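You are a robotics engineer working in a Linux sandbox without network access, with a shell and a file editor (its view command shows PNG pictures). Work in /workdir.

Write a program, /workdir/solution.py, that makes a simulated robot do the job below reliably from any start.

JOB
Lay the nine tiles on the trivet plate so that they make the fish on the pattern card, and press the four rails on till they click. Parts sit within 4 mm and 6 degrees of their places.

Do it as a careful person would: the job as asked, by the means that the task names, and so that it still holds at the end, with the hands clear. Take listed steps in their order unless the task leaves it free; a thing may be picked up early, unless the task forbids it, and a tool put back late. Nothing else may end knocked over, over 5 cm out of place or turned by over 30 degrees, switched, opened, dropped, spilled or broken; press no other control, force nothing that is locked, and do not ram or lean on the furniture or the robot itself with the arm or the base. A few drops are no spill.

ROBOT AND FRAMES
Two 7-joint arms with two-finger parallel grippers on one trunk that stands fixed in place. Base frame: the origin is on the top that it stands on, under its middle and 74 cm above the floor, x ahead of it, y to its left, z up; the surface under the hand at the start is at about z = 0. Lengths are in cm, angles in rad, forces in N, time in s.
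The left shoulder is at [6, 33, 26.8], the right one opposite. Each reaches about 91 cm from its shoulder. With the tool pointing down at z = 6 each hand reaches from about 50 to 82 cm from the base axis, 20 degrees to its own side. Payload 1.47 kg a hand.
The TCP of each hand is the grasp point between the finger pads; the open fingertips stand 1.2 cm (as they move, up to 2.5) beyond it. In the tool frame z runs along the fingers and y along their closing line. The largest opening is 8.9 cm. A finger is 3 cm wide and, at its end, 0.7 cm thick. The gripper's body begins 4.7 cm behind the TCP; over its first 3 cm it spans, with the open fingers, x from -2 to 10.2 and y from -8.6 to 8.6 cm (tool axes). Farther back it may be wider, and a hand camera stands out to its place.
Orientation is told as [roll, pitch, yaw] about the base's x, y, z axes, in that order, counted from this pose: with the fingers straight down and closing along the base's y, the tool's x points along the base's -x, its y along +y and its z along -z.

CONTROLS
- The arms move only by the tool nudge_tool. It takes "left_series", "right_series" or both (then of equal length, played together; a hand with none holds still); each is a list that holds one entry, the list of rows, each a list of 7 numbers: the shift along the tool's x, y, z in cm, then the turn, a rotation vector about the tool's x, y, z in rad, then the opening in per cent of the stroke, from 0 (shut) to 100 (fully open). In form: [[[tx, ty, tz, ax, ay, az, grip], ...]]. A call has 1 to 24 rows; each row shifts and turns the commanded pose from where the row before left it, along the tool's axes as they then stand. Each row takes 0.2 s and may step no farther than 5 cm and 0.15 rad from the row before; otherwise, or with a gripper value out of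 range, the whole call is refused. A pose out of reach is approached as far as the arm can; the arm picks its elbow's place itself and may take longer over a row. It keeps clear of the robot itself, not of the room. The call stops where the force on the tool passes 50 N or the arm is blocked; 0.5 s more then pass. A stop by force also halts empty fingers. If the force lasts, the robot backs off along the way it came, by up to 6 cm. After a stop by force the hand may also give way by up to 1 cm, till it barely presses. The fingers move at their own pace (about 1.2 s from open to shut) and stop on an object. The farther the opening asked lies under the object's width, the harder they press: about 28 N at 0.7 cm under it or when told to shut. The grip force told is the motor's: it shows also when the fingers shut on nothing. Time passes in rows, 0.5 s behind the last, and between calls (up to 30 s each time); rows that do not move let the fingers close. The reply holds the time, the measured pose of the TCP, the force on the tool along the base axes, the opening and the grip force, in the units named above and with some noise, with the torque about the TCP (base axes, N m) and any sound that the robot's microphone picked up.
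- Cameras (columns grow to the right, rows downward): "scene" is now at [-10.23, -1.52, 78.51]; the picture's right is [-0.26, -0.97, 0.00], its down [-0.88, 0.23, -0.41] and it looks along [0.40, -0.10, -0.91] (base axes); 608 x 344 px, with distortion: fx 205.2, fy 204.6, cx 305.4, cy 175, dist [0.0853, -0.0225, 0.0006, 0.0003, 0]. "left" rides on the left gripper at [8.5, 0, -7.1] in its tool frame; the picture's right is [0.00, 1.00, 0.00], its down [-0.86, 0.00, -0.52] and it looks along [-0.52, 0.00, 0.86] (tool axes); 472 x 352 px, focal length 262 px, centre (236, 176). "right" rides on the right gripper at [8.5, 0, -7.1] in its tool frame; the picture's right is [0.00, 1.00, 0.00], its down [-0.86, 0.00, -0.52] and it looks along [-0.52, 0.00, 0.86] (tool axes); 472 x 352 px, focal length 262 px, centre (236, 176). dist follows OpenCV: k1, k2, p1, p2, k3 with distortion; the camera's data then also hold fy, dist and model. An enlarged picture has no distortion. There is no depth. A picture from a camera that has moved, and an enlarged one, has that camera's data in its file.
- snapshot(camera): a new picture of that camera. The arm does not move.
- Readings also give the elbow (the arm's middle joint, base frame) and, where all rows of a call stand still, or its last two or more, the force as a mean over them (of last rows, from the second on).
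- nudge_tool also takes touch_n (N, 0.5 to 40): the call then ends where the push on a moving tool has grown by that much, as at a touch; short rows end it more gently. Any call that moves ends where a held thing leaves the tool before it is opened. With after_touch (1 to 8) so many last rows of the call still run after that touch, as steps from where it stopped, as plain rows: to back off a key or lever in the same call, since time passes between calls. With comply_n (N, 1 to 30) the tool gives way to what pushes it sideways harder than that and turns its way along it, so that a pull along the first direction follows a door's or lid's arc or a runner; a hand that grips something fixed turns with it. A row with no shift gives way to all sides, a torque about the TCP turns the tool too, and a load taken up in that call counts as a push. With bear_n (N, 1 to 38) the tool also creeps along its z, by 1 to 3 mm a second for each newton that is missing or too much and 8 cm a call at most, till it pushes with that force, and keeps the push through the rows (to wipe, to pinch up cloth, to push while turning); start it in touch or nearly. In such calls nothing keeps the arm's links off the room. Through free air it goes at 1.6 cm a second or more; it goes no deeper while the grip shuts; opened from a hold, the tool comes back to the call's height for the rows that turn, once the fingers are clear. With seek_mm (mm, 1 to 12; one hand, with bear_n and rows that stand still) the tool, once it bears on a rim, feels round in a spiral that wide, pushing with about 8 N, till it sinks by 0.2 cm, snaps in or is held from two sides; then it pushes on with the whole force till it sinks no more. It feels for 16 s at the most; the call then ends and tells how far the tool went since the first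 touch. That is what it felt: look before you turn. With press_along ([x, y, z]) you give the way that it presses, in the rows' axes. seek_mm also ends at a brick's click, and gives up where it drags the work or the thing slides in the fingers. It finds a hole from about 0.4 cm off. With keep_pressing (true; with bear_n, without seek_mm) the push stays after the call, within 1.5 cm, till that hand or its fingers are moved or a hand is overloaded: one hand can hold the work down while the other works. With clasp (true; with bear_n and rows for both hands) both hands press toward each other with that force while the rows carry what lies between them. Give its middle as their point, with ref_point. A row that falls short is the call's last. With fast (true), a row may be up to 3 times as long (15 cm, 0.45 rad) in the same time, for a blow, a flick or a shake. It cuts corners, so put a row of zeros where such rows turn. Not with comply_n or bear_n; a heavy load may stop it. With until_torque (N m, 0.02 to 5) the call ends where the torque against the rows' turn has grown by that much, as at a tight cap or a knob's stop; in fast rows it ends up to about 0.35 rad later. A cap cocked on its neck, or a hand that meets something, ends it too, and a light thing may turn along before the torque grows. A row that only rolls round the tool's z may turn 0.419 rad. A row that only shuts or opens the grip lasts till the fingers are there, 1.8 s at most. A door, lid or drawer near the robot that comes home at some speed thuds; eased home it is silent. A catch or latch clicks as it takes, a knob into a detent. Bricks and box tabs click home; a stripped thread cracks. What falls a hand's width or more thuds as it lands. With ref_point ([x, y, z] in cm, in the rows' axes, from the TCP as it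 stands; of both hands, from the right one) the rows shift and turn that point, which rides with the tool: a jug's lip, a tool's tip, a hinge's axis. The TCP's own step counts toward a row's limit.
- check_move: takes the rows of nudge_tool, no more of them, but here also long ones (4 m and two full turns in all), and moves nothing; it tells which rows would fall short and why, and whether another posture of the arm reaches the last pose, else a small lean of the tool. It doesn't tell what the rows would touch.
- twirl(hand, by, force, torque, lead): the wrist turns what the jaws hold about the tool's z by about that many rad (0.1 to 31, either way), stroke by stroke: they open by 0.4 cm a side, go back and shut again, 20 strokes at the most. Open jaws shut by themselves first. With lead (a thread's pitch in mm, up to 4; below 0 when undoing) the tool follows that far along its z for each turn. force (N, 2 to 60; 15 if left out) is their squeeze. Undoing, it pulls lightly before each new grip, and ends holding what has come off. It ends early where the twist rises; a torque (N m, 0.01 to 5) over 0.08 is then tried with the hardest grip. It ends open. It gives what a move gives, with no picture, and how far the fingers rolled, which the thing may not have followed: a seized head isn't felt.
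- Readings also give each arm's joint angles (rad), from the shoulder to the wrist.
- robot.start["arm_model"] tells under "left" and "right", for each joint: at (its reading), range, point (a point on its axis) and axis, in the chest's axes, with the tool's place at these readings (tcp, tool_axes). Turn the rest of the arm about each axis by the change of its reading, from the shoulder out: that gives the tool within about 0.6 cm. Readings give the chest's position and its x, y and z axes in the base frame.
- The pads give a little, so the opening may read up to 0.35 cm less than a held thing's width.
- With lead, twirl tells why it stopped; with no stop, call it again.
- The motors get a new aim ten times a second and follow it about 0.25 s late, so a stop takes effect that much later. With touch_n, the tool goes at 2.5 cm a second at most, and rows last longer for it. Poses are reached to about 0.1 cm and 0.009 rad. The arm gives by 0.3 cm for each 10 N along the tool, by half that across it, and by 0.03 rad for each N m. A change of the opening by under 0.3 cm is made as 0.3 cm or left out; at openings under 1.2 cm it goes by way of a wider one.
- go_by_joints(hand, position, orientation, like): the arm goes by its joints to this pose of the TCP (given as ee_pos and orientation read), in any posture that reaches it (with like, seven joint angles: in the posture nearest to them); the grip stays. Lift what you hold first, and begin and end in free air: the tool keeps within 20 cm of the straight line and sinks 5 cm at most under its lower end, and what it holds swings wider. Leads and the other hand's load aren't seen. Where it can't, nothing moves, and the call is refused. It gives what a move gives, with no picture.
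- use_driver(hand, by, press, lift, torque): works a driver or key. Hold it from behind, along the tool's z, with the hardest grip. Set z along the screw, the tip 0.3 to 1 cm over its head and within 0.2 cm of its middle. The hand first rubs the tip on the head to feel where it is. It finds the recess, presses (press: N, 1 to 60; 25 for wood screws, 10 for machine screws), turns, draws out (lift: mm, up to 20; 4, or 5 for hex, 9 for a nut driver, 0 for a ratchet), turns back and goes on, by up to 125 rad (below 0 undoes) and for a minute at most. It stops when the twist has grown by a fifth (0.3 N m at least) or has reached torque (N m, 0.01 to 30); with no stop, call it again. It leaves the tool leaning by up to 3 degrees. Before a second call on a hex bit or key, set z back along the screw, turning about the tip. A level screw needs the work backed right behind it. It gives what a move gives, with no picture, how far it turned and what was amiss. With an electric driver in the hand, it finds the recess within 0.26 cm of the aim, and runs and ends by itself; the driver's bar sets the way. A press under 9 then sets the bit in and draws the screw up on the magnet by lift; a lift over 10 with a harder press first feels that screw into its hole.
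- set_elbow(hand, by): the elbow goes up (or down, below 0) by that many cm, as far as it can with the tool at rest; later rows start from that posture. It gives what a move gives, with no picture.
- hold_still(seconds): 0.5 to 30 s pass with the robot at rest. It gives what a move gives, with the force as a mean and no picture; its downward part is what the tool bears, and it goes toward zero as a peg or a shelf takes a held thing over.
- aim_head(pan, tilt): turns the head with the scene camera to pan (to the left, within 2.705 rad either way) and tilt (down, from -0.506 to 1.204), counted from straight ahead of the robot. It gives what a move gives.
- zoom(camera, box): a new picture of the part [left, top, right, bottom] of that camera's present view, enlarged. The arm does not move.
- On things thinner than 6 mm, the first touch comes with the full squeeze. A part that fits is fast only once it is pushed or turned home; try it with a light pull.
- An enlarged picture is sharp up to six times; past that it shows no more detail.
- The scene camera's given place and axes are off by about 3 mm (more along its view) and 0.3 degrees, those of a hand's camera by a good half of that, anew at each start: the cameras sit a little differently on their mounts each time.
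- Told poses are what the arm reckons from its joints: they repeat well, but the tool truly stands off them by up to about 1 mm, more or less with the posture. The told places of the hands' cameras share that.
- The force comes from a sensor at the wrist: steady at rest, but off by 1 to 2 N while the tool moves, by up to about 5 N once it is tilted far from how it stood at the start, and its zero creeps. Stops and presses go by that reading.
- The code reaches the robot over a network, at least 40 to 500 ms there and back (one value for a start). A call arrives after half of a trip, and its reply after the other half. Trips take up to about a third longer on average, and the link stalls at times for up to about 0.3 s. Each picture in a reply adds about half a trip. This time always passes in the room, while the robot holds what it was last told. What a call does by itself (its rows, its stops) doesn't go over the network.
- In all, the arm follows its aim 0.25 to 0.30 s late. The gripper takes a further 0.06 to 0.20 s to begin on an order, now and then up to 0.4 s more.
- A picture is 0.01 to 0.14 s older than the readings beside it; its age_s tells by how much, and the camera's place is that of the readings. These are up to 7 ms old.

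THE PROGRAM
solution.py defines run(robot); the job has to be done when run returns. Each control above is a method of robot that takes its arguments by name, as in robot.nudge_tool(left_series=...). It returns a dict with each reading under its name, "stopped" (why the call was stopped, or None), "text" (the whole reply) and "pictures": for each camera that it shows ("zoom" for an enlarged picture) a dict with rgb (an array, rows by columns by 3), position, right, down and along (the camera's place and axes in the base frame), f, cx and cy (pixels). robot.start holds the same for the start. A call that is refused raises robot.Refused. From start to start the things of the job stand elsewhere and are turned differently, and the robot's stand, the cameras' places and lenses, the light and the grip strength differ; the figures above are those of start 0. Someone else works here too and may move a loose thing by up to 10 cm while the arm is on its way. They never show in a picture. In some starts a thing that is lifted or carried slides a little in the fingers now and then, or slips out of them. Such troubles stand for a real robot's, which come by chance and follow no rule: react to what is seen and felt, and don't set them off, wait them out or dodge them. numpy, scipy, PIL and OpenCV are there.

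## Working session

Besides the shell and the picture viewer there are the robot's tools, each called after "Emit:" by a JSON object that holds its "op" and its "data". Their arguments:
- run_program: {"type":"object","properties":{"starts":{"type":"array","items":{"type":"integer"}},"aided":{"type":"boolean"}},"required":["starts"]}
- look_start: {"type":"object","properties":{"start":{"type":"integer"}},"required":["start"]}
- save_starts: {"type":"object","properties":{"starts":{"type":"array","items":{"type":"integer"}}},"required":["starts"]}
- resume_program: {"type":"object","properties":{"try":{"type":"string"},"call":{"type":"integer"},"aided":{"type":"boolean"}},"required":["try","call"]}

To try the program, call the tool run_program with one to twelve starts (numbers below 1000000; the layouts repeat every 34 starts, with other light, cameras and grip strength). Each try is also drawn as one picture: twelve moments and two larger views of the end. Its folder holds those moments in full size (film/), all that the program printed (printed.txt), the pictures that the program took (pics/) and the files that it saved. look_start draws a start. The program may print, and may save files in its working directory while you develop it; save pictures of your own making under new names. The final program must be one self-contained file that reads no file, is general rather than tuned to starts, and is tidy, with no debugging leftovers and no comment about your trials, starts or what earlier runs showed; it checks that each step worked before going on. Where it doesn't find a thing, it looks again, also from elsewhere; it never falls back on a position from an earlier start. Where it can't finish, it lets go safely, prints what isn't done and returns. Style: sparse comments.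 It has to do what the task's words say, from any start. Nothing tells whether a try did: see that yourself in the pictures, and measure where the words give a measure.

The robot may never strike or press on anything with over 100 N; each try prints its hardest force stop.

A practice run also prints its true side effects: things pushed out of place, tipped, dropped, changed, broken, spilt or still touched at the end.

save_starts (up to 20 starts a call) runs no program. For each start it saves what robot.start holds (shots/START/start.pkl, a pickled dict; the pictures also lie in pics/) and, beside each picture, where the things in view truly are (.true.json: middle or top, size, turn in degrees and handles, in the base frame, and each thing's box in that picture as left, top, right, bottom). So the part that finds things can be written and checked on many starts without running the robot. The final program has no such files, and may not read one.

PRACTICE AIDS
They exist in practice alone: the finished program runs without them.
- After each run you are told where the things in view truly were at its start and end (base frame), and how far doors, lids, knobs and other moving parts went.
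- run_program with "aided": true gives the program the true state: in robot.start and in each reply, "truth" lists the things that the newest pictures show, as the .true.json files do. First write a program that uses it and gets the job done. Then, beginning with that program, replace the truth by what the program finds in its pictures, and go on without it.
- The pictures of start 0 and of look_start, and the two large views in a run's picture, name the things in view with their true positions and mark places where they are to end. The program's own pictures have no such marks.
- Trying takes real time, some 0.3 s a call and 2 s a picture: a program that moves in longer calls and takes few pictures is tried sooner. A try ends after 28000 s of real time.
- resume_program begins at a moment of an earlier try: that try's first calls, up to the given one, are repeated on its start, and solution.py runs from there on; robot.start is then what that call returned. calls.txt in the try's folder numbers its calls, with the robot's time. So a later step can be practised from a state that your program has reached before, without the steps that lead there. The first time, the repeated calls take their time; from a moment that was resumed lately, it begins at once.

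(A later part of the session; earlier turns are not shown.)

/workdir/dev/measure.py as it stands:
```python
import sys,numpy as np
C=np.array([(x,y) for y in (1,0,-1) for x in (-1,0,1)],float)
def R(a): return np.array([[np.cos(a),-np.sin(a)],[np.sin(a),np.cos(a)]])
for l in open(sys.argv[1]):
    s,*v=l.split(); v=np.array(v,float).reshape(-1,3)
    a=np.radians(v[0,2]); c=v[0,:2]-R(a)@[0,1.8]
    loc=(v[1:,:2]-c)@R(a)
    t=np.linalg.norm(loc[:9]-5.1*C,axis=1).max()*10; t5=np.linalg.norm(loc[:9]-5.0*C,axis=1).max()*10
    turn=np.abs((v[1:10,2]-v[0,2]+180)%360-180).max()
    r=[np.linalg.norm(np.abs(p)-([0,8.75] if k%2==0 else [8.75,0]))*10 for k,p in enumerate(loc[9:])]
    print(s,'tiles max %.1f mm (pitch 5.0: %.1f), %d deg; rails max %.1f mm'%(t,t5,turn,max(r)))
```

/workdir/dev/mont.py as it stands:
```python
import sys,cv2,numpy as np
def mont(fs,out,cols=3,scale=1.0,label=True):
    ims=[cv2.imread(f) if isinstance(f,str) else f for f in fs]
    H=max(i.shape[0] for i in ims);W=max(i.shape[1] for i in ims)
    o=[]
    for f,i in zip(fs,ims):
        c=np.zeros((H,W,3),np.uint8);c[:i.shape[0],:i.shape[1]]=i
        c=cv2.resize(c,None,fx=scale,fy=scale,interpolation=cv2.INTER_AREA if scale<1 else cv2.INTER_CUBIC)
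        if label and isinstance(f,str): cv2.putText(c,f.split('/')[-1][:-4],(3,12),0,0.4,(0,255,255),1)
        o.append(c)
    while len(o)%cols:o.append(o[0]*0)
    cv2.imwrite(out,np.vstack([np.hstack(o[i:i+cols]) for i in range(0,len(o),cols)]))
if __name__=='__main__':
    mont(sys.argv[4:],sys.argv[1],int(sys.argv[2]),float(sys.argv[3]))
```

View /workdir/tmp/m.png

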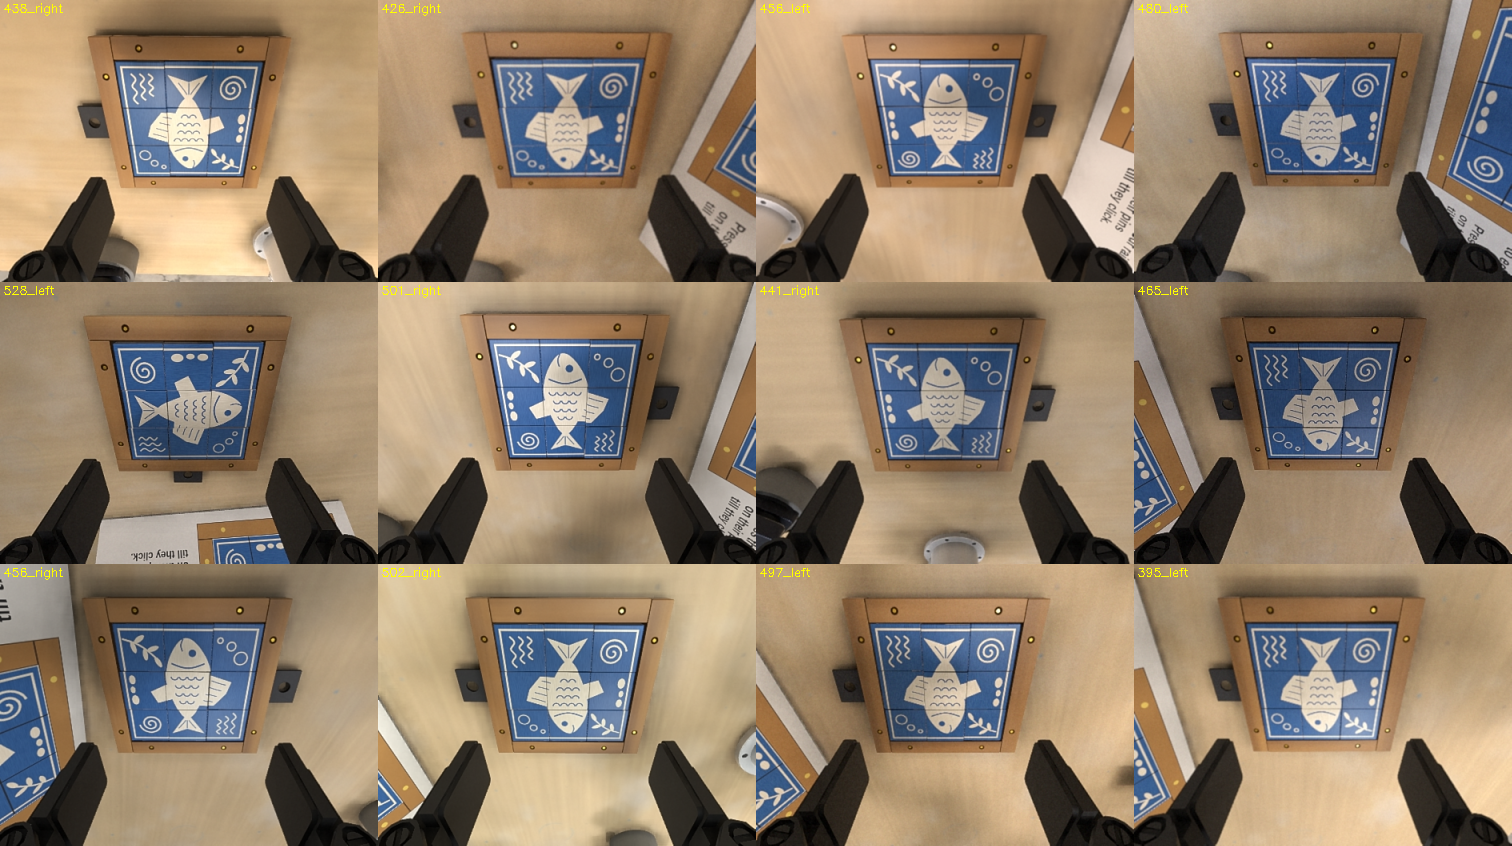

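View /workdir/runs/063_start156/film.png

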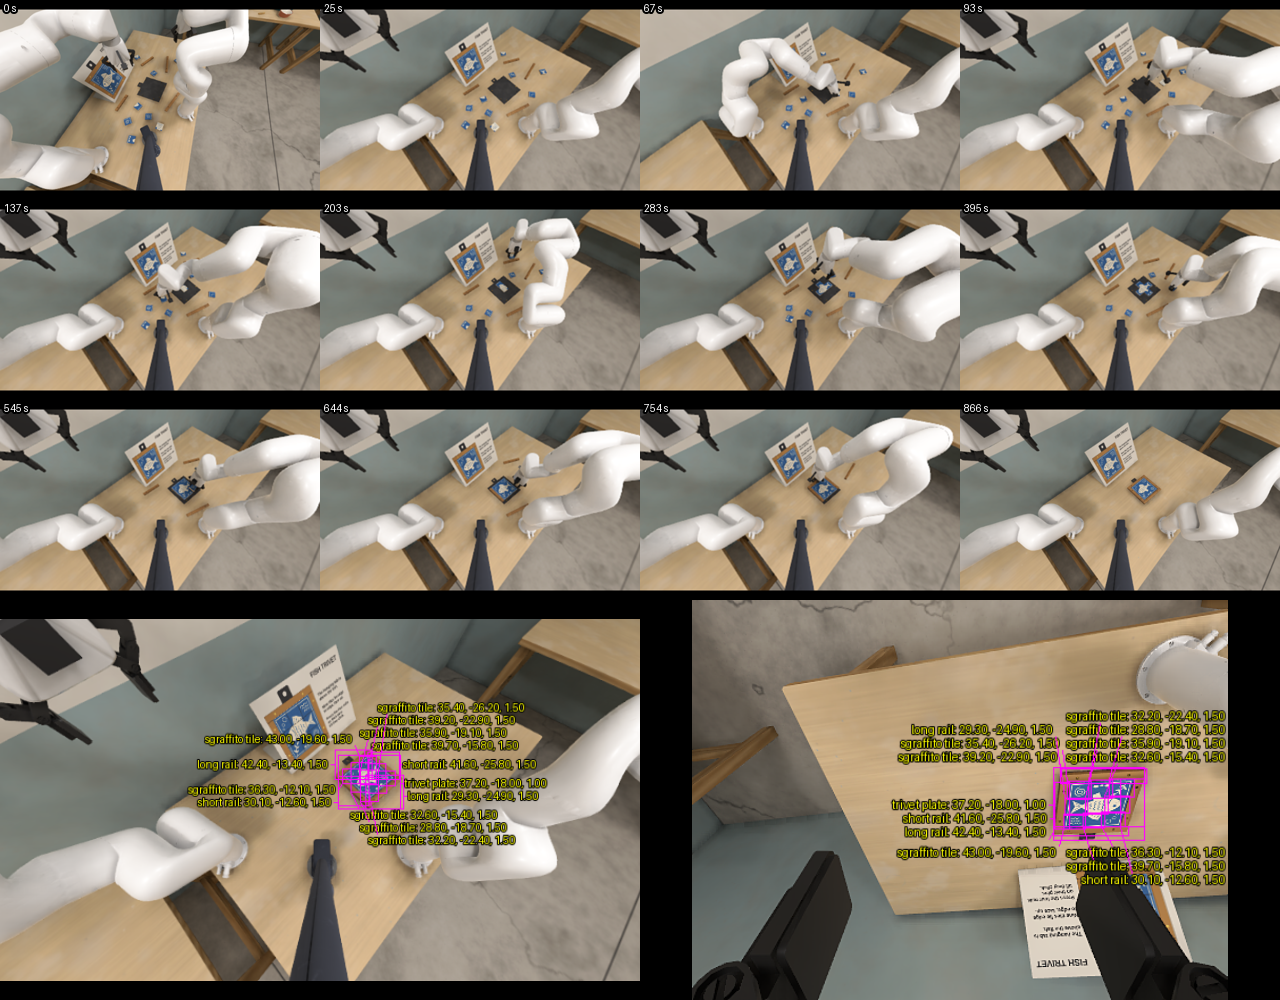

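Emit:
{"op": "run_program", "data": {"starts": [159,160,161,162,163,164,165,166,167,168,169,170]}}

```text
start 159: the program ran to its end; ended at 1193 s after 712 calls; force stops 1, the hardest at 50 N; side effects: none; picture: runs/064_start159/film.png
truly, at the start (base frame, cm): trivet plate middle [36.2, -13.9, 1.0], turned -89.0 degrees; sgraffito tile middle [31.1, -31.0, 0.6], turned -161.0 degrees; sgraffito tile middle [32.0, 7.4, 0.6], turned 49.0 degrees; sgraffito tile middle [31.5, 31.1, 0.6], turned -3.0 degrees; sgraffito tile middle [10.6, -19.0, 0.6], turned 39.0 degrees; sgraffito tile middle [14.4, -4.3, 0.6], turned 83.0 degrees; sgraffito tile middle [43.3, -31.4, 0.6], turned -76.0 degrees; sgraffito tile middle [31.2, -42.1, 0.6], turned 138.0 degrees; sgraffito tile middle [17.9, 15.4, 0.6], turned 50.0 degrees; sgraffito tile middle [22.1, 0.9, 0.6], turned -171.0 degrees; long rail middle [41.3, 9.4, 0.6], turned -89.0 degrees; short rail middle [46.2, 14.2, 0.6], turned 4.0 degrees; long rail middle [18.5, -41.7, 0.6], turned -82.0 degrees; short rail middle [60.7, -41.0, 0.6], turned -61.0 degrees; pattern card middle [65.3, -9.8, 13.3], turned -90.0 degrees
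truly, at the end (base frame, cm): trivet plate middle [36.2, -13.9, 1.0], turned -89.0 degrees; sgraffito tile middle [39.4, -8.8, 1.5], turned -89.0 degrees; sgraffito tile middle [39.5, -13.9, 1.5], turned -89.0 degrees; sgraffito tile middle [39.6, -19.0, 1.5], turned -89.0 degrees; sgraffito tile middle [34.4, -8.9, 1.5], turned -89.0 degrees; sgraffito tile middle [34.5, -14.0, 1.5], turned -89.0 degrees; sgraffito tile middle [34.6, -19.0, 1.5], turned -89.0 degrees; sgraffito tile middle [29.4, -9.1, 1.5], turned -89.0 degrees; sgraffito tile middle [29.5, -14.1, 1.5], turned -89.0 degrees; sgraffito tile middle [29.6, -19.2, 1.5], turned -89.0 degrees; long rail middle [43.2, -13.8, 1.5], turned -89.0 degrees; short rail middle [34.3, -5.2, 1.5], turned -89.0 degrees; long rail middle [25.7, -14.2, 1.5], turned -89.0 degrees; short rail middle [34.6, -22.7, 1.5], turned 91.0 degrees
Setback: tile 5 is not in the fingers.
Setback: tile 3 is not in the fingers.
Setback: a short rail is not in the fingers.
Setback: a short rail is not in the fingers.
Setback: a short rail does not go onto its pins.
The fish is laid and the four rails are pressed on.

start 160: the program ran to its end; ended at 788 s after 449 calls; force stops 0; side effects: none; picture: runs/064_start160/film.png
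truly, at the start (base frame, cm): trivet plate middle [42.5, -13.3, 1.0], turned 175.0 degrees; sgraffito tile middle [26.8, -34.2, 0.6], turned 5.0 degrees; sgraffito tile middle [23.4, -5.1, 0.6], turned -18.0 degrees; sgraffito tile middle [39.1, 31.2, 0.6], turned 104.0 degrees; sgraffito tile middle [25.7, -48.7, 0.6], turned -7.0 degrees; sgraffito tile middle [14.9, -11.0, 0.6], turned 88.0 degrees; sgraffito tile middle [34.3, 5.4, 0.6], turned 50.0 degrees; sgraffito tile middle [26.1, -20.3, 0.6], turned 179.0 degrees; sgraffito tile middle [27.9, 16.1, 0.6], turned 18.0 degrees; sgraffito tile middle [18.7, 15.3, 0.6], turned 105.0 degrees; long rail middle [43.6, 12.1, 0.6], turned -80.0 degrees; short rail middle [56.3, 18.0, 0.6], turned -81.0 degrees; long rail middle [39.3, -45.0, 0.6], turned -66.0 degrees; short rail middle [55.6, -38.4, 0.6], turned 155.0 degrees; pattern card middle [64.5, -7.9, 13.3], turned -90.0 degrees
truly, at the end (base frame, cm): trivet plate middle [42.5, -13.3, 1.0], turned 175.0 degrees; sgraffito tile middle [47.1, -16.9, 1.5], turned 175.0 degrees; sgraffito tile middle [42.1, -16.4, 1.5], turned 175.0 degrees; sgraffito tile middle [37.1, -15.9, 1.5], turned 175.0 degrees; sgraffito tile middle [47.6, -11.9, 1.5], turned 175.0 degrees; sgraffito tile middle [42.6, -11.4, 1.5], turned 175.0 degrees; sgraffito tile middle [37.6, -10.9, 1.5], turned 175.0 degrees; sgraffito tile middle [48.1, -6.9, 1.5], turned 175.0 degrees; sgraffito tile middle [43.1, -6.5, 1.5], turned 175.0 degrees; sgraffito tile middle [38.1, -6.0, 1.5], turned 175.0 degrees; long rail middle [43.5, -2.8, 1.5], turned -5.0 degrees; short rail middle [33.9, -10.7, 1.5], turned -5.0 degrees; long rail middle [41.8, -20.2, 1.5], turned -5.0 degrees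; short rail middle [51.4, -12.3, 1.5], turned 175.0 degrees
Setback: tile 5 is not in the fingers.
Setback: a short rail is not where it was seen.
The fish is laid and the four rails are pressed on.

start 161: the program ran to its end; ended at 839 s after 470 calls; force stops 0; side effects: none; picture: runs/064_start161/film.png
truly, at the start (base frame, cm): trivet plate middle [33.9, -12.8, 1.0], turned -89.0 degrees; sgraffito tile middle [0.3, -22.0, 0.6], turned 175.0 degrees; sgraffito tile middle [2.9, 19.1, 0.6], turned 34.0 degrees; sgraffito tile middle [20.5, 6.0, 0.6], turned -178.0 degrees; sgraffito tile middle [29.6, 3.3, 0.6], turned -156.0 degrees; sgraffito tile middle [29.1, -36.1, 0.6], turned -135.0 degrees; sgraffito tile middle [26.8, -27.4, 0.6], turned -85.0 degrees; sgraffito tile middle [49.7, 19.5, 0.6], turned 40.0 degrees; sgraffito tile middle [27.2, 21.2, 0.6], turned -134.0 degrees; long rail middle [38.1, 8.7, 0.6], turned -91.0 degrees; short rail middle [42.5, 9.0, 0.6], turned 0.0 degrees; long rail middle [36.7, -40.8, 0.6], turned -90.0 degrees; short rail middle [51.6, -44.2, 0.6], turned 53.0 degrees; pattern card middle [58.1, -11.3, 13.3], turned -91.0 degrees
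truly, at the end (base frame, cm): trivet plate middle [33.9, -12.8, 1.0], turned -89.0 degrees; sgraffito tile middle [37.0, -7.7, 1.5], turned -89.0 degrees; sgraffito tile middle [37.0, -12.7, 1.5], turned -89.0 degrees; sgraffito tile middle [37.1, -17.7, 1.5], turned -89.0 degrees; sgraffito tile middle [32.0, -7.7, 1.5], turned -89.0 degrees; sgraffito tile middle [32.0, -12.7, 1.5], turned -89.0 degrees; sgraffito tile middle [32.1, -17.7, 1.5], turned -89.0 degrees; sgraffito tile middle [26.9, -7.7, 1.5], turned -89.0 degrees; sgraffito tile middle [27.0, -12.7, 1.5], turned -89.0 degrees; sgraffito tile middle [27.1, -17.7, 1.5], turned -89.0 degrees; long rail middle [40.8, -12.7, 1.5], turned -89.0 degrees; short rail middle [32.0, -4.0, 1.5], turned 91.0 degrees; long rail middle [23.3, -12.9, 1.5], turned -89.0 degrees; short rail middle [32.2, -21.5, 1.5], turned -89.0 degrees
Setback: the fingers did not get down round tile 4.
The fish is laid and the four rails are pressed on.

start 162: the program ran to its end; ended at 939 s after 451 calls; force stops 0; side effects: none; picture: runs/064_start162/film.png
truly, at the start (base frame, cm): trivet plate middle [34.0, -15.7, 1.0], turned -85.0 degrees; sgraffito tile middle [36.7, 7.7, 0.6], turned -113.0 degrees; sgraffito tile middle [17.2, 11.7, 0.6], turned -91.0 degrees; sgraffito tile middle [34.1, -49.8, 0.6], turned -129.0 degrees; sgraffito tile middle [16.8, -20.1, 0.6], turned 168.0 degrees; sgraffito tile middle [46.8, -36.0, 0.6], turned 55.0 degrees; sgraffito tile middle [20.1, -39.7, 0.6], turned -4.0 degrees; sgraffito tile middle [8.5, -12.8, 0.6], turned -40.0 degrees; sgraffito tile middle [32.4, 17.4, 0.6], turned 46.0 degrees; long rail middle [42.8, 15.3, 0.6], turned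 -92.0 degrees; short rail middle [58.8, 15.5, 0.6], turned 5.0 degrees; long rail middle [45.7, -55.1, 0.6], turned 66.0 degrees; short rail middle [31.2, -37.0, 0.6], turned 43.0 degrees; pattern card middle [66.2, -15.6, 13.3], turned -91.0 degrees
truly, at the end (base frame, cm): trivet plate middle [34.0, -15.7, 1.0], turned -85.0 degrees; sgraffito tile middle [36.8, -10.4, 1.5], turned -85.0 degrees; sgraffito tile middle [37.3, -15.4, 1.5], turned -85.0 degrees; sgraffito tile middle [37.7, -20.4, 1.5], turned -85.0 degrees; sgraffito tile middle [31.8, -10.8, 1.5], turned -85.0 degrees; sgraffito tile middle [32.3, -15.8, 1.5], turned -85.0 degrees; sgraffito tile middle [32.7, -20.8, 1.5], turned -85.0 degrees; sgraffito tile middle [26.8, -11.3, 1.5], turned -84.0 degrees; sgraffito tile middle [27.2, -16.3, 1.5], turned -84.0 degrees; sgraffito tile middle [27.7, -21.3, 1.5], turned -84.0 degrees; long rail middle [40.9, -15.1, 1.5], turned -85.0 degrees; short rail middle [33.0, -24.6, 1.5], turned -85.0 degrees; long rail middle [23.5, -16.7, 1.5], turned 95.0 degrees; short rail middle [31.4, -7.2, 1.5], turned 95.0 degrees
Setback: tile 7 is not in the fingers.
The fish is laid and the four rails are pressed on.

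start 163: the program ran to its end; ended at 1007 s after 495 calls; force stops 0; side effects: none; picture: runs/064_start163/film.png
truly, at the start (base frame, cm): trivet plate middle [30.9, -16.1, 1.0], turned -110.0 degrees; sgraffito tile middle [27.2, 3.2, 0.6], turned -75.0 degrees; sgraffito tile middle [48.0, 13.4, 0.6], turned -69.0 degrees; sgraffito tile middle [15.5, 1.9, 0.6], turned 84.0 degrees; sgraffito tile middle [8.6, -6.4, 0.6], turned 163.0 degrees; sgraffito tile middle [5.8, -45.3, 0.6], turned -80.0 degrees; sgraffito tile middle [29.8, 12.8, 0.6], turned 106.0 degrees; sgraffito tile middle [12.7, 12.2, 0.6], turned 63.0 degrees; long rail middle [24.2, 23.5, 0.6], turned -2.0 degrees; short rail middle [40.0, 3.2, 0.6], turned -71.0 degrees; long rail middle [35.3, -41.7, 0.6], turned -95.0 degrees; short rail middle [43.0, -44.1, 0.6], turned 0.0 degrees; pattern card middle [60.5, -14.4, 13.3], turned -88.0 degrees
truly, at the end (base frame, cm): trivet plate middle [30.9, -16.1, 1.0], turned -110.0 degrees; sgraffito tile middle [35.7, -12.6, 1.5], turned -110.0 degrees; sgraffito tile middle [33.9, -17.2, 1.5], turned -110.0 degrees; sgraffito tile middle [32.2, -22.0, 1.5], turned -110.0 degrees; sgraffito tile middle [31.0, -10.8, 1.5], turned -110.0 degrees; sgraffito tile middle [29.2, -15.5, 1.5], turned -110.0 degrees; sgraffito tile middle [27.5, -20.3, 1.5], turned -109.0 degrees; sgraffito tile middle [26.3, -9.1, 1.5], turned -110.0 degrees; sgraffito tile middle [24.5, -13.8, 1.5], turned -110.0 degrees; sgraffito tile middle [22.7, -18.5, 1.5], turned -110.0 degrees; long rail middle [21.0, -12.5, 1.5], turned 70.0 degrees; short rail middle [32.2, -7.3, 1.5], turned -110.0 degrees; long rail middle [37.4, -18.5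, 1.5], turned -110.0 degrees; short rail middle [26.2, -23.7, 1.5], turned 70.0 degrees
Setback: tile 7 could not be carried: None.
The fish is laid and the four rails are pressed on.

start 164: the program ran to its end; ended at 764 s after 442 calls; force stops 0; side effects: none; picture: runs/064_start164/film.png
truly, at the start (base frame, cm): trivet plate middle [31.7, -15.5, 1.0], turned -90.0 degrees; sgraffito tile middle [26.6, 6.0, 0.6], turned -55.0 degrees; sgraffito tile middle [27.4, 16.5, 0.6], turned -94.0 degrees; sgraffito tile middle [29.1, -40.5, 0.6], turned -61.0 degrees; sgraffito tile middle [12.7, -11.9, 0.6], turned 3.0 degrees; sgraffito tile middle [27.1, -30.0, 0.6], turned -179.0 degrees; sgraffito tile middle [16.1, 5.8, 0.6], turned 151.0 degrees; sgraffito tile middle [41.4, 5.2, 0.6], turned 108.0 degrees; long rail middle [52.1, 13.5, 0.6], turned 4.0 degrees; short rail middle [37.8, 30.5, 0.6], turned 134.0 degrees; long rail middle [35.9, -40.7, 0.6], turned -87.0 degrees; short rail middle [48.4, -48.7, 0.6], turned 155.0 degrees; pattern card middle [57.2, -15.3, 13.3], turned -93.0 degrees
truly, at the end (base frame, cm): trivet plate middle [31.7, -15.5, 1.0], turned -90.0 degrees; sgraffito tile middle [34.8, -10.5, 1.5], turned -90.0 degrees; sgraffito tile middle [34.8, -15.5, 1.5], turned -90.0 degrees; sgraffito tile middle [34.9, -20.5, 1.5], turned -90.0 degrees; sgraffito tile middle [29.8, -10.4, 1.5], turned -90.0 degrees; sgraffito tile middle [29.8, -15.4, 1.5], turned -90.0 degrees; sgraffito tile middle [29.8, -20.5, 1.5], turned -89.0 degrees; sgraffito tile middle [24.8, -10.4, 1.5], turned -90.0 degrees; sgraffito tile middle [24.8, -15.4, 1.5], turned -90.0 degrees; sgraffito tile middle [24.8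, -20.5, 1.5], turned -90.0 degrees; long rail middle [21.1, -15.5, 1.5], turned 90.0 degrees; short rail middle [29.9, -6.8, 1.5], turned 90.0 degrees; long rail middle [38.6, -15.5, 1.5], turned -90.0 degrees; short rail middle [29.8, -24.3, 1.5], turned -90.0 degrees
The fish is laid and the four rails are pressed on.

start 165: the program ran to its end; ended at 880 s after 515 calls; force stops 0; side effects: none; picture: runs/064_start165/film.png
truly, at the start (base frame, cm): trivet plate middle [39.7, -15.3, 1.0], turned 5.0 degrees; sgraffito tile middle [53.9, 2.1, 0.6], turned 80.0 degrees; sgraffito tile middle [39.5, 5.8, 0.6], turned -70.0 degrees; sgraffito tile middle [35.6, -52.0, 0.6], turned -68.0 degrees; sgraffito tile middle [12.7, -14.0, 0.6], turned 143.0 degrees; sgraffito tile middle [12.6, -23.7, 0.6], turned -95.0 degrees; sgraffito tile middle [26.9, -37.9, 0.6], turned 82.0 degrees; sgraffito tile middle [36.2, 15.1, 0.6], turned 113.0 degrees; sgraffito tile middle [13.0, 20.3, 0.6], turned -133.0 degrees; long rail middle [21.5, 4.2, 0.6], turned 16.0 degrees; short rail middle [51.7, 16.2, 0.6], turned -26.0 degrees; long rail middle [42.6, -52.7, 0.6], turned -93.0 degrees; short rail middle [48.5, -38.2, 0.6], turned 4.0 degrees; pattern card middle [62.6, -26.7, 13.3], turned -89.0 degrees
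truly, at the end (base frame, cm): trivet plate middle [39.7, -15.3, 1.0], turned 5.0 degrees; sgraffito tile middle [34.3, -12.4, 1.5], turned 5.0 degrees; sgraffito tile middle [39.3, -12.1, 1.5], turned 5.0 degrees; sgraffito tile middle [44.3, -11.6, 1.5], turned 5.0 degrees; sgraffito tile middle [34.8, -17.5, 1.5], turned 4.0 degrees; sgraffito tile middle [39.8, -17.0, 1.5], turned 5.0 degrees; sgraffito tile middle [44.8, -16.6, 1.5], turned 4.0 degrees; sgraffito tile middle [35.2, -22.5, 1.5], turned 4.0 degrees; sgraffito tile middle [40.2, -22.0, 1.5], turned 5.0 degrees; sgraffito tile middle [45.2, -21.6, 1.5], turned 5.0 degrees; long rail middle [39.1, -8.3, 1.5], turned 5.0 degrees; short rail middle [48.6, -16.3, 1.5], turned 5.0 degrees; long rail middle [40.6, -25.8, 1.5], turned 5.0 degrees; short rail middle [31.1, -17.8, 1.5], turned 5.0 degrees
Setback: tile 7 is not in the fingers.
Setback: a long rail is not in the fingers.
The fish is laid and the four rails are pressed on.

start 166: the program ran to its end; ended at 871 s after 533 calls; force stops 0; side effects: none; picture: runs/064_start166/film.png
truly, at the start (base frame, cm): trivet plate middle [32.0, -21.3, 1.0], turned -171.0 degrees; sgraffito tile middle [25.2, -53.8, 0.6], turned -30.0 degrees; sgraffito tile middle [41.2, -3.6, 0.6], turned -105.0 degrees; sgraffito tile middle [10.1, -15.1, 0.6], turned -2.0 degrees; sgraffito tile middle [41.4, -41.2, 0.6], turned 149.0 degrees; sgraffito tile middle [30.0, 23.8, 0.6], turned 61.0 degrees; sgraffito tile middle [30.2, -40.9, 0.6], turned 101.0 degrees; sgraffito tile middle [15.8, -24.4, 0.6], turned -84.0 degrees; sgraffito tile middle [51.3, 7.2, 0.6], turned 70.0 degrees; sgraffito tile middle [27.4, 8.0,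 0.6], turned 150.0 degrees; long rail middle [43.0, 20.6, 0.6], turned -132.0 degrees; short rail middle [16.0, 0.5, 0.6], turned -180.0 degrees; short rail middle [43.9, -54.8, 0.6], turned 33.0 degrees; pattern card middle [64.6, -20.5, 13.3], turned -93.0 degrees
truly, at the end (base frame, cm): trivet plate middle [32.0, -21.3, 1.0], turned -171.0 degrees; sgraffito tile middle [37.5, -23.7, 1.5], turned -169.0 degrees; sgraffito tile middle [32.5, -24.6, 1.5], turned -171.0 degrees; sgraffito tile middle [27.5, -25.2, 1.5], turned -171.0 degrees; sgraffito tile middle [36.7, -18.6, 1.5], turned -171.0 degrees; sgraffito tile middle [31.8, -19.6, 1.5], turned -171.0 degrees; sgraffito tile middle [26.8, -20.3, 1.5], turned -171.0 degrees; sgraffito tile middle [35.9, -13.7, 1.5], turned -171.0 degrees; sgraffito tile middle [31.0, -14.7, 1.5], turned -171.0 degrees; sgraffito tile middle [26.0, -15.3, 1.5], turned -171.0 degrees; long rail middle [30.3, -10.9, 1.5], turned -171.0 degrees; short rail middle [40.3, -18.1, 1.5], turned -171.0 degrees; long rail middle [33.1, -28.1, 1.5], turned 9.0 degrees; short rail middle [23.1, -20.9, 1.5], turned -171.0 degrees
Setback: tile 8 is not in the fingers.
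Setback: tile 8 is not in the fingers.
The fish is laid and the four rails are pressed on.

start 167: the program ran to its end; ended at 816 s after 424 calls; force stops 0; side effects: none; picture: runs/064_start167/film.png
truly, at the start (base frame, cm): trivet plate middle [35.5, -21.7, 1.0], turned -88.0 degrees; sgraffito tile middle [46.6, -39.6, 0.6], turned 97.0 degrees; sgraffito tile middle [12.4, -16.7, 0.6], turned 173.0 degrees; sgraffito tile middle [20.5, 0.3, 0.6], turned -172.0 degrees; sgraffito tile middle [34.3, -54.7, 0.6], turned -8.0 degrees; sgraffito tile middle [17.4, -28.8, 0.6], turned -63.0 degrees; sgraffito tile middle [48.1, -49.1, 0.6], turned -61.0 degrees; sgraffito tile middle [26.8, 22.6, 0.6], turned 174.0 degrees; sgraffito tile middle [14.7, 9.4, 0.6], turned -162.0 degrees; long rail middle [39.8, 8.2, 0.6], turned -54.0 degrees; short rail middle [29.5, 9.8, 0.6], turned -173.0 degrees; short rail middle [51.3, -25.6, 0.6], turned -173.0 degrees; pattern card middle [64.8, -22.3, 13.3], turned -91.0 degrees
truly, at the end (base frame, cm): trivet plate middle [35.5, -21.7, 1.0], turned -88.0 degrees; sgraffito tile middle [38.5, -16.7, 1.5], turned -87.0 degrees; sgraffito tile middle [38.7, -21.7, 1.5], turned -87.0 degrees; sgraffito tile middle [38.9, -26.7, 1.5], turned -87.0 degrees; sgraffito tile middle [33.5, -16.8, 1.5], turned -87.0 degrees; sgraffito tile middle [33.7, -21.8, 1.5], turned -87.0 degrees; sgraffito tile middle [33.9, -26.9, 1.5], turned -87.0 degrees; sgraffito tile middle [28.5, -17.1, 1.5], turned -87.0 degrees; sgraffito tile middle [28.8, -22.1, 1.5], turned -87.0 degrees; sgraffito tile middle [28.9, -27.1, 1.5], turned -87.0 degrees; long rail middle [42.4, -21.4, 1.5], turned -88.0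 degrees; short rail middle [34.1, -30.6, 1.5], turned -88.0 degrees; long rail middle [25.0, -22.2, 1.5], turned -88.0 degrees; short rail middle [33.3, -13.1, 1.5], turned -88.0 degrees
Setback: tile 5 is not in the fingers.
Setback: a short rail is not where it was seen.
Setback: a short rail is not in the fingers.
The fish is laid and the four rails are pressed on.

start 168: the program ran to its end; ended at 798 s after 459 calls; force stops 0; side effects: none; picture: runs/064_start168/film.png
truly, at the start (base frame, cm): trivet plate middle [23.7, -26.0, 1.0], turned 88.0 degrees; sgraffito tile middle [31.2, 0.3, 0.6], turned 13.0 degrees; sgraffito tile middle [21.4, 18.8, 0.6], turned 98.0 degrees; sgraffito tile middle [41.5, -30.9, 0.6], turned -171.0 degrees; sgraffito tile middle [27.3, -10.4, 0.6], turned 156.0 degrees; sgraffito tile middle [16.6, 4.9, 0.6], turned -153.0 degrees; sgraffito tile middle [47.1, 18.1, 0.6], turned -150.0 degrees; long rail middle [37.2, 1.9, 0.6], turned -92.0 degrees; short rail middle [51.2, 5.3, 0.6], turned 133.0 degrees; long rail middle [38.8, -53.4, 0.6], turned 69.0 degrees; short rail middle [51.9, -53.9, 0.6], turned 126.0 degrees; pattern card middle [64.0, -24.6, 13.3], turned -85.0 degrees
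truly, at the end (base frame, cm): trivet plate middle [23.8, -26.0, 1.0], turned 88.0 degrees; sgraffito tile middle [20.3, -30.9, 1.5], turned 88.0 degrees; sgraffito tile middle [20.6, -25.9, 1.5], turned 88.0 degrees; sgraffito tile middle [20.7, -20.9, 1.5], turned 88.0 degrees; sgraffito tile middle [25.3, -31.1, 1.5], turned 88.0 degrees; sgraffito tile middle [25.6, -26.1, 1.5], turned 88.0 degrees; sgraffito tile middle [25.7, -21.0, 1.5], turned 88.0 degrees; sgraffito tile middle [30.4, -31.2, 1.5], turned 89.0 degrees; sgraffito tile middle [30.6, -26.2, 1.5], turned 88.0 degrees; sgraffito tile middle [30.8, -21.2, 1.5], turned 88.0 degrees; long rail middle [16.8, -25.8, 1.5], turned -92.0 degrees; short rail middle [25.8, -17.3, 1.5], turned 88.0 degrees; long rail middle [34.3, -26.3, 1.5], turned 88.0 degrees; short rail middle [25.3, -34.8, 1.5], turned 88.0 degrees
Setback: tile 6 is not in the fingers.
Setback: there is no room to push tile 1.
Setback: there is no room to push tile 1.
Setback: there is no room to push tile 1.
Setback: there is no room to push tile 1.
Setback: there is no room to push tile 1.
Setback: there is no room to push tile 1.
The fish is laid and the four rails are pressed on.

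start 169: the program ran to its end; ended at 877 s after 463 calls; force stops 0; side effects: none; picture: runs/064_start169/film.png
truly, at the start (base frame, cm): trivet plate middle [41.6, -10.9, 1.0], turned -44.0 degrees; sgraffito tile middle [45.7, -44.6, 0.6], turned 145.0 degrees; sgraffito tile middle [58.0, -20.4, 0.6], turned -48.0 degrees; sgraffito tile middle [12.5, -18.1, 0.6], turned -77.0 degrees; sgraffito tile middle [53.4, -33.7, 0.6], turned 119.0 degrees; sgraffito tile middle [20.5, -31.2, 0.6], turned 166.0 degrees; sgraffito tile middle [25.2, -22.0, 0.6], turned -49.0 degrees; sgraffito tile middle [34.3, -28.4, 0.6], turned 27.0 degrees; sgraffito tile middle [4.1, 13.0, 0.6], turned -119.0 degrees; sgraffito tile middle [24.1, -0.3, 0.6], turned -86.0 degrees; long rail middle [3.1, -14.5, 0.6], turned 59.0 degrees; short rail middle [15.6, 7.4, 0.6], turned -8.0 degrees; long rail middle [65.9, -43.0, 0.6], turned 128.0 degrees; short rail middle [37.9, -39.4, 0.6], turned 117.0 degrees; pattern card middle [68.2, -4.2, 13.3], turned -46.0 degrees
truly, at the end (base frame, cm): trivet plate middle [41.6, -10.9, 1.0], turned -44.0 degrees; sgraffito tile middle [40.3, -5.1, 1.5], turned -44.0 degrees; sgraffito tile middle [43.9, -8.5, 1.5], turned -44.0 degrees; sgraffito tile middle [47.5, -12.0, 1.5], turned -44.0 degrees; sgraffito tile middle [36.8, -8.7, 1.5], turned -44.0 degrees; sgraffito tile middle [40.4, -12.2, 1.5], turned -44.0 degrees; sgraffito tile middle [44.1, -15.6, 1.5], turned -44.0 degrees; sgraffito tile middle [33.3, -12.3, 1.5], turned -44.0 degrees; sgraffito tile middle [36.9, -15.8, 1.5], turned -44.0 degrees; sgraffito tile middle [40.6, -19.2, 1.5], turned -44.0 degrees; long rail middle [34.3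, -18.5, 1.5], turned -44.0 degrees; short rail middle [34.0, -6.2, 1.5], turned -43.0 degrees; long rail middle [46.4, -5.9, 1.5], turned 136.0 degrees; short rail middle [46.7, -18.2, 1.5], turned 137.0 degrees
Setback: tile 9 is not in the fingers.
The fish is laid and the four rails are pressed on.

start 170: the program ran to its end; ended at 929 s after 513 calls; force stops 0; side effects: none; picture: runs/064_start170/film.png
truly, at the start (base frame, cm): trivet plate middle [30.7, -26.0, 1.0], turned 136.0 degrees; sgraffito tile middle [50.3, -41.4, 0.6], turned 135.0 degrees; sgraffito tile middle [-6.6, -6.4, 0.6], turned 109.0 degrees; sgraffito tile middle [6.1, -9.2, 0.6], turned 139.0 degrees; sgraffito tile middle [59.5, -47.5, 0.6], turned 56.0 degrees; sgraffito tile middle [12.9, -19.7, 0.6], turned -97.0 degrees; sgraffito tile middle [49.1, -14.2, 0.6], turned 87.0 degrees; sgraffito tile middle [54.2, -33.3, 0.6], turned 93.0 degrees; sgraffito tile middle [23.0, -8.1, 0.6], turned -120.0 degrees; sgraffito tile middle [37.8, -2.9, 0.6], turned -107.0 degrees; long rail middle [14.5, 19.2, 0.6], turned 3.0 degrees; short rail middle [27.0, 7.9, 0.6], turned 102.0 degrees; long rail middle [63.7, -33.0, 0.6], turned -46.0 degrees; short rail middle [72.9, -22.8, 0.6], turned 140.0 degrees; pattern card middle [60.0, 3.4, 13.3], turned -45.0 degrees
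truly, at the end (base frame, cm): trivet plate middle [30.7, -26.0, 1.0], turned 136.0 degrees; sgraffito tile middle [32.1, -31.8, 1.5], turned 136.0 degrees; sgraffito tile middle [28.4, -28.4, 1.5], turned 136.0 degrees; sgraffito tile middle [24.8, -24.9, 1.5], turned 137.0 degrees; sgraffito tile middle [35.6, -28.1, 1.5], turned 136.0 degrees; sgraffito tile middle [31.8, -24.8, 1.5], turned 136.0 degrees; sgraffito tile middle [28.2, -21.2, 1.5], turned 136.0 degrees; sgraffito tile middle [39.0, -24.5, 1.5], turned 137.0 degrees; sgraffito tile middle [35.3, -21.2, 1.5], turned 136.0 degrees; sgraffito tile middle [31.7, -17.6, 1.5], turned 136.0 degrees; long rail middle [38.0, -18.4, 1.5], turned -44.0 degrees; short rail middle [25.6, -18.6, 1.5], turned 136.0 degrees; long rail middle [25.8, -31.0, 1.5], turned -44.0 degrees; short rail middle [38.2, -30.7, 1.5], turned 136.0 degrees
Setback: tile 8 is not in the fingers.
The fish is laid and the four rails are pressed on.
```

```bash
cd /workdir && cat > tmp/t064.txt <<'EOF'
159 36.2 -13.9 -89 39.4 -8.8 -89 39.5 -13.9 -89 39.6 -19.0 -89 34.4 -8.9 -89 34.5 -14.0 -89 34.6 -19.0 -89 29.4 -9.1 -89 29.5 -14.1 -89 29.6 -19.2 -89 43.2 -13.8 -89 34.3 -5.2 -89 25.7 -14.2 -89 34.6 -22.7 91
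160 42.5 -13.3 175 47.1 -16.9 175 42.1 -16.4 175 37.1 -15.9 175 47.6 -11.9 175 42.6 -11.4 175 37.6 -10.9 175 48.1 -6.9 175 43.1 -6.5 175 38.1 -6.0 175 43.5 -2.8 -5 33.9 -10.7 -5 41.8 -20.2 -5 51.4 -12.3 175
161 33.9 -12.8 -89 37.0 -7.7 -89 37.0 -12.7 -89 37.1 -17.7 -89 32.0 -7.7 -89 32.0 -12.7 -89 32.1 -17.7 -89 26.9 -7.7 -89 27.0 -12.7 -89 27.1 -17.7 -89 40.8 -12.7 -89 32.0 -4.0 91 23.3 -12.9 -89 32.2 -21.5 -89
162 34.0 -15.7 -85 36.8 -10.4 -85 37.3 -15.4 -85 37.7 -20.4 -85 31.8 -10.8 -85 32.3 -15.8 -85 32.7 -20.8 -85 26.8 -11.3 -84 27.2 -16.3 -84 27.7 -21.3 -84 40.9 -15.1 -85 33.0 -24.6 -85 23.5 -16.7 95 31.4 -7.2 95
163 30.9 -16.1 -110 35.7 -12.6 -110 33.9 -17.2 -110 32.2 -22.0 -110 31.0 -10.8 -110 29.2 -15.5 -110 27.5 -20.3 -109 26.3 -9.1 -110 24.5 -13.8 -110 22.7 -18.5 -110 21.0 -12.5 70 32.2 -7.3 -110 37.4 -18.5 -110 26.2 -23.7 70
164 31.7 -15.5 -90 34.8 -10.5 -90 34.8 -15.5 -90 34.9 -20.5 -90 29.8 -10.4 -90 29.8 -15.4 -90 29.8 -20.5 -89 24.8 -10.4 -90 24.8 -15.4 -90 24.8 -20.5 -90 21.1 -15.5 90 29.9 -6.8 90 38.6 -15.5 -90 29.8 -24.3 -90
165 39.7 -15.3 5 34.3 -12.4 5 39.3 -12.1 5 44.3 -11.6 5 34.8 -17.5 4 39.8 -17.0 5 44.8 -16.6 4 35.2 -22.5 4 40.2 -22.0 5 45.2 -21.6 5 39.1 -8.3 5 48.6 -16.3 5 40.6 -25.8 5 31.1 -17.8 5
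166 32.0 -21.3 -171 37.5 -23.7 -169 32.5 -24.6 -171 27.5 -25.2 -171 36.7 -18.6 -171 31.8 -19.6 -171 26.8 -20.3 -171 35.9 -13.7 -171 31.0 -14.7 -171 26.0 -15.3 -171 30.3 -10.9 -171 40.3 -18.1 -171 33.1 -28.1 9 23.1 -20.9 -171
167 35.5 -21.7 -88 38.5 -16.7 -87 38.7 -21.7 -87 38.9 -26.7 -87 33.5 -16.8 -87 33.7 -21.8 -87 33.9 -26.9 -87 28.5 -17.1 -87 28.8 -22.1 -87 28.9 -27.1 -87 42.4 -21.4 -88 34.1 -30.6 -88 25.0 -22.2 -88 33.3 -13.1 -88
168 23.8 -26.0 88 20.3 -30.9 88 20.6 -25.9 88 20.7 -20.9 88 25.3 -31.1 88 25.6 -26.1 88 25.7 -21.0 88 30.4 -31.2 89 30.6 -26.2 88 30.8 -21.2 88 16.8 -25.8 -92 25.8 -17.3 88 34.3 -26.3 88 25.3 -34.8 88
169 41.6 -10.9 -44 40.3 -5.1 -44 43.9 -8.5 -44 47.5 -12.0 -44 36.8 -8.7 -44 40.4 -12.2 -44 44.1 -15.6 -44 33.3 -12.3 -44 36.9 -15.8 -44 40.6 -19.2 -44 34.3 -18.5 -44 34.0 -6.2 -43 46.4 -5.9 136 46.7 -18.2 137
170 30.7 -26.0 136 32.1 -31.8 136 28.4 -28.4 136 24.8 -24.9 137 35.6 -28.1 136 31.8 -24.8 136 28.2 -21.2 136 39.0 -24.5 137 35.3 -21.2 136 31.7 -17.6 136 38.0 -18.4 -44 25.6 -18.6 136 25.8 -31.0 -44 38.2 -30.7 136
EOF
python dev/measure.py tmp/t064.txt; cmp solution.py tmp/final_d.py && echo same
grep -c "not in the fingers" runs/06[34]_start*/printed.txt
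fs=""; for d in runs/064_start*; do f=$(ls $d/pics/*_left.png $d/pics/*_right.png | awk -F/ '{split($NF,a,"_"); print a[1]+0, $0}' | sort -n | tail -1 | cut -d' ' -f2); fs="$fs $f"; done; python dev/mont.py tmp/m.png 4 0.8 $fs
```

```text
159 tiles max 2.6 mm (pitch 5.0: 2.1), 0 deg; rails max 1.3 mm
160 tiles max 2.5 mm (pitch 5.0: 2.1), 0 deg; rails max 1.0 mm
161 tiles max 3.2 mm (pitch 5.0: 2.5), 0 deg; rails max 1.0 mm
162 tiles max 1.5 mm (pitch 5.0: 1.1), 1 deg; rails max 0.8 mm
163 tiles max 2.1 mm (pitch 5.0: 1.3), 1 deg; rails max 0.4 mm
164 tiles max 2.2 mm (pitch 5.0: 1.4), 1 deg; rails max 1.1 mm
165 tiles max 2.2 mm (pitch 5.0: 2.0), 1 deg; rails max 0.8 mm
166 tiles max 2.3 mm (pitch 5.0: 1.5), 2 deg; rails max 0.8 mm
167 tiles max 2.7 mm (pitch 5.0: 1.9), 1 deg; rails max 1.4 mm
168 tiles max 1.8 mm (pitch 5.0: 1.3), 1 deg; rails max 1.1 mm
169 tiles max 2.4 mm (pitch 5.0: 1.7), 0 deg; rails max 1.0 mm
170 tiles max 2.5 mm (pitch 5.0: 1.8), 1 deg; rails max 0.9 mm
same
runs/063_start147/printed.txt:0
runs/063_start148/printed.txt:0
runs/063_start149/printed.txt:1
runs/063_start150/printed.txt:1
runs/063_start151/printed.txt:0
runs/063_start152/printed.txt:0
runs/063_start153/printed.txt:1
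runs/063_start154/printed.txt:3
runs/063_start155/printed.txt:0
runs/063_start156/printed.txt:4
runs/063_start157/printed.txt:0
runs/063_start158/printed.txt:0
runs/064_start159/printed.txt:4
runs/064_start160/printed.txt:1
runs/064_start161/printed.txt:0
runs/064_start162/printed.txt:1
runs/064_start163/printed.txt:0
runs/064_start164/printed.txt:0
runs/064_start165/printed.txt:2
runs/064_start166/printed.txt:2
runs/064_start167/printed.txt:2
runs/064_start168/printed.txt:1
runs/064_start169/printed.txt:1
runs/064_start170/printed.txt:1
```

```bash
cd /workdir && cat runs/064_start159/printed.txt; ls runs/064_start159; grep -n -i -E "force|stop" runs/064_start159/calls.txt | cut -c1-220 | head -40
```

```text
Setback: tile 5 is not in the fingers.
Setback: tile 3 is not in the fingers.
Setback: a short rail is not in the fingers.
Setback: a short rail is not in the fingers.
Setback: a short rail does not go onto its pins.
The fish is laid and the four rails are pressed on.
calls.txt
film
film.png
pics
printed.txt
solution.py
```

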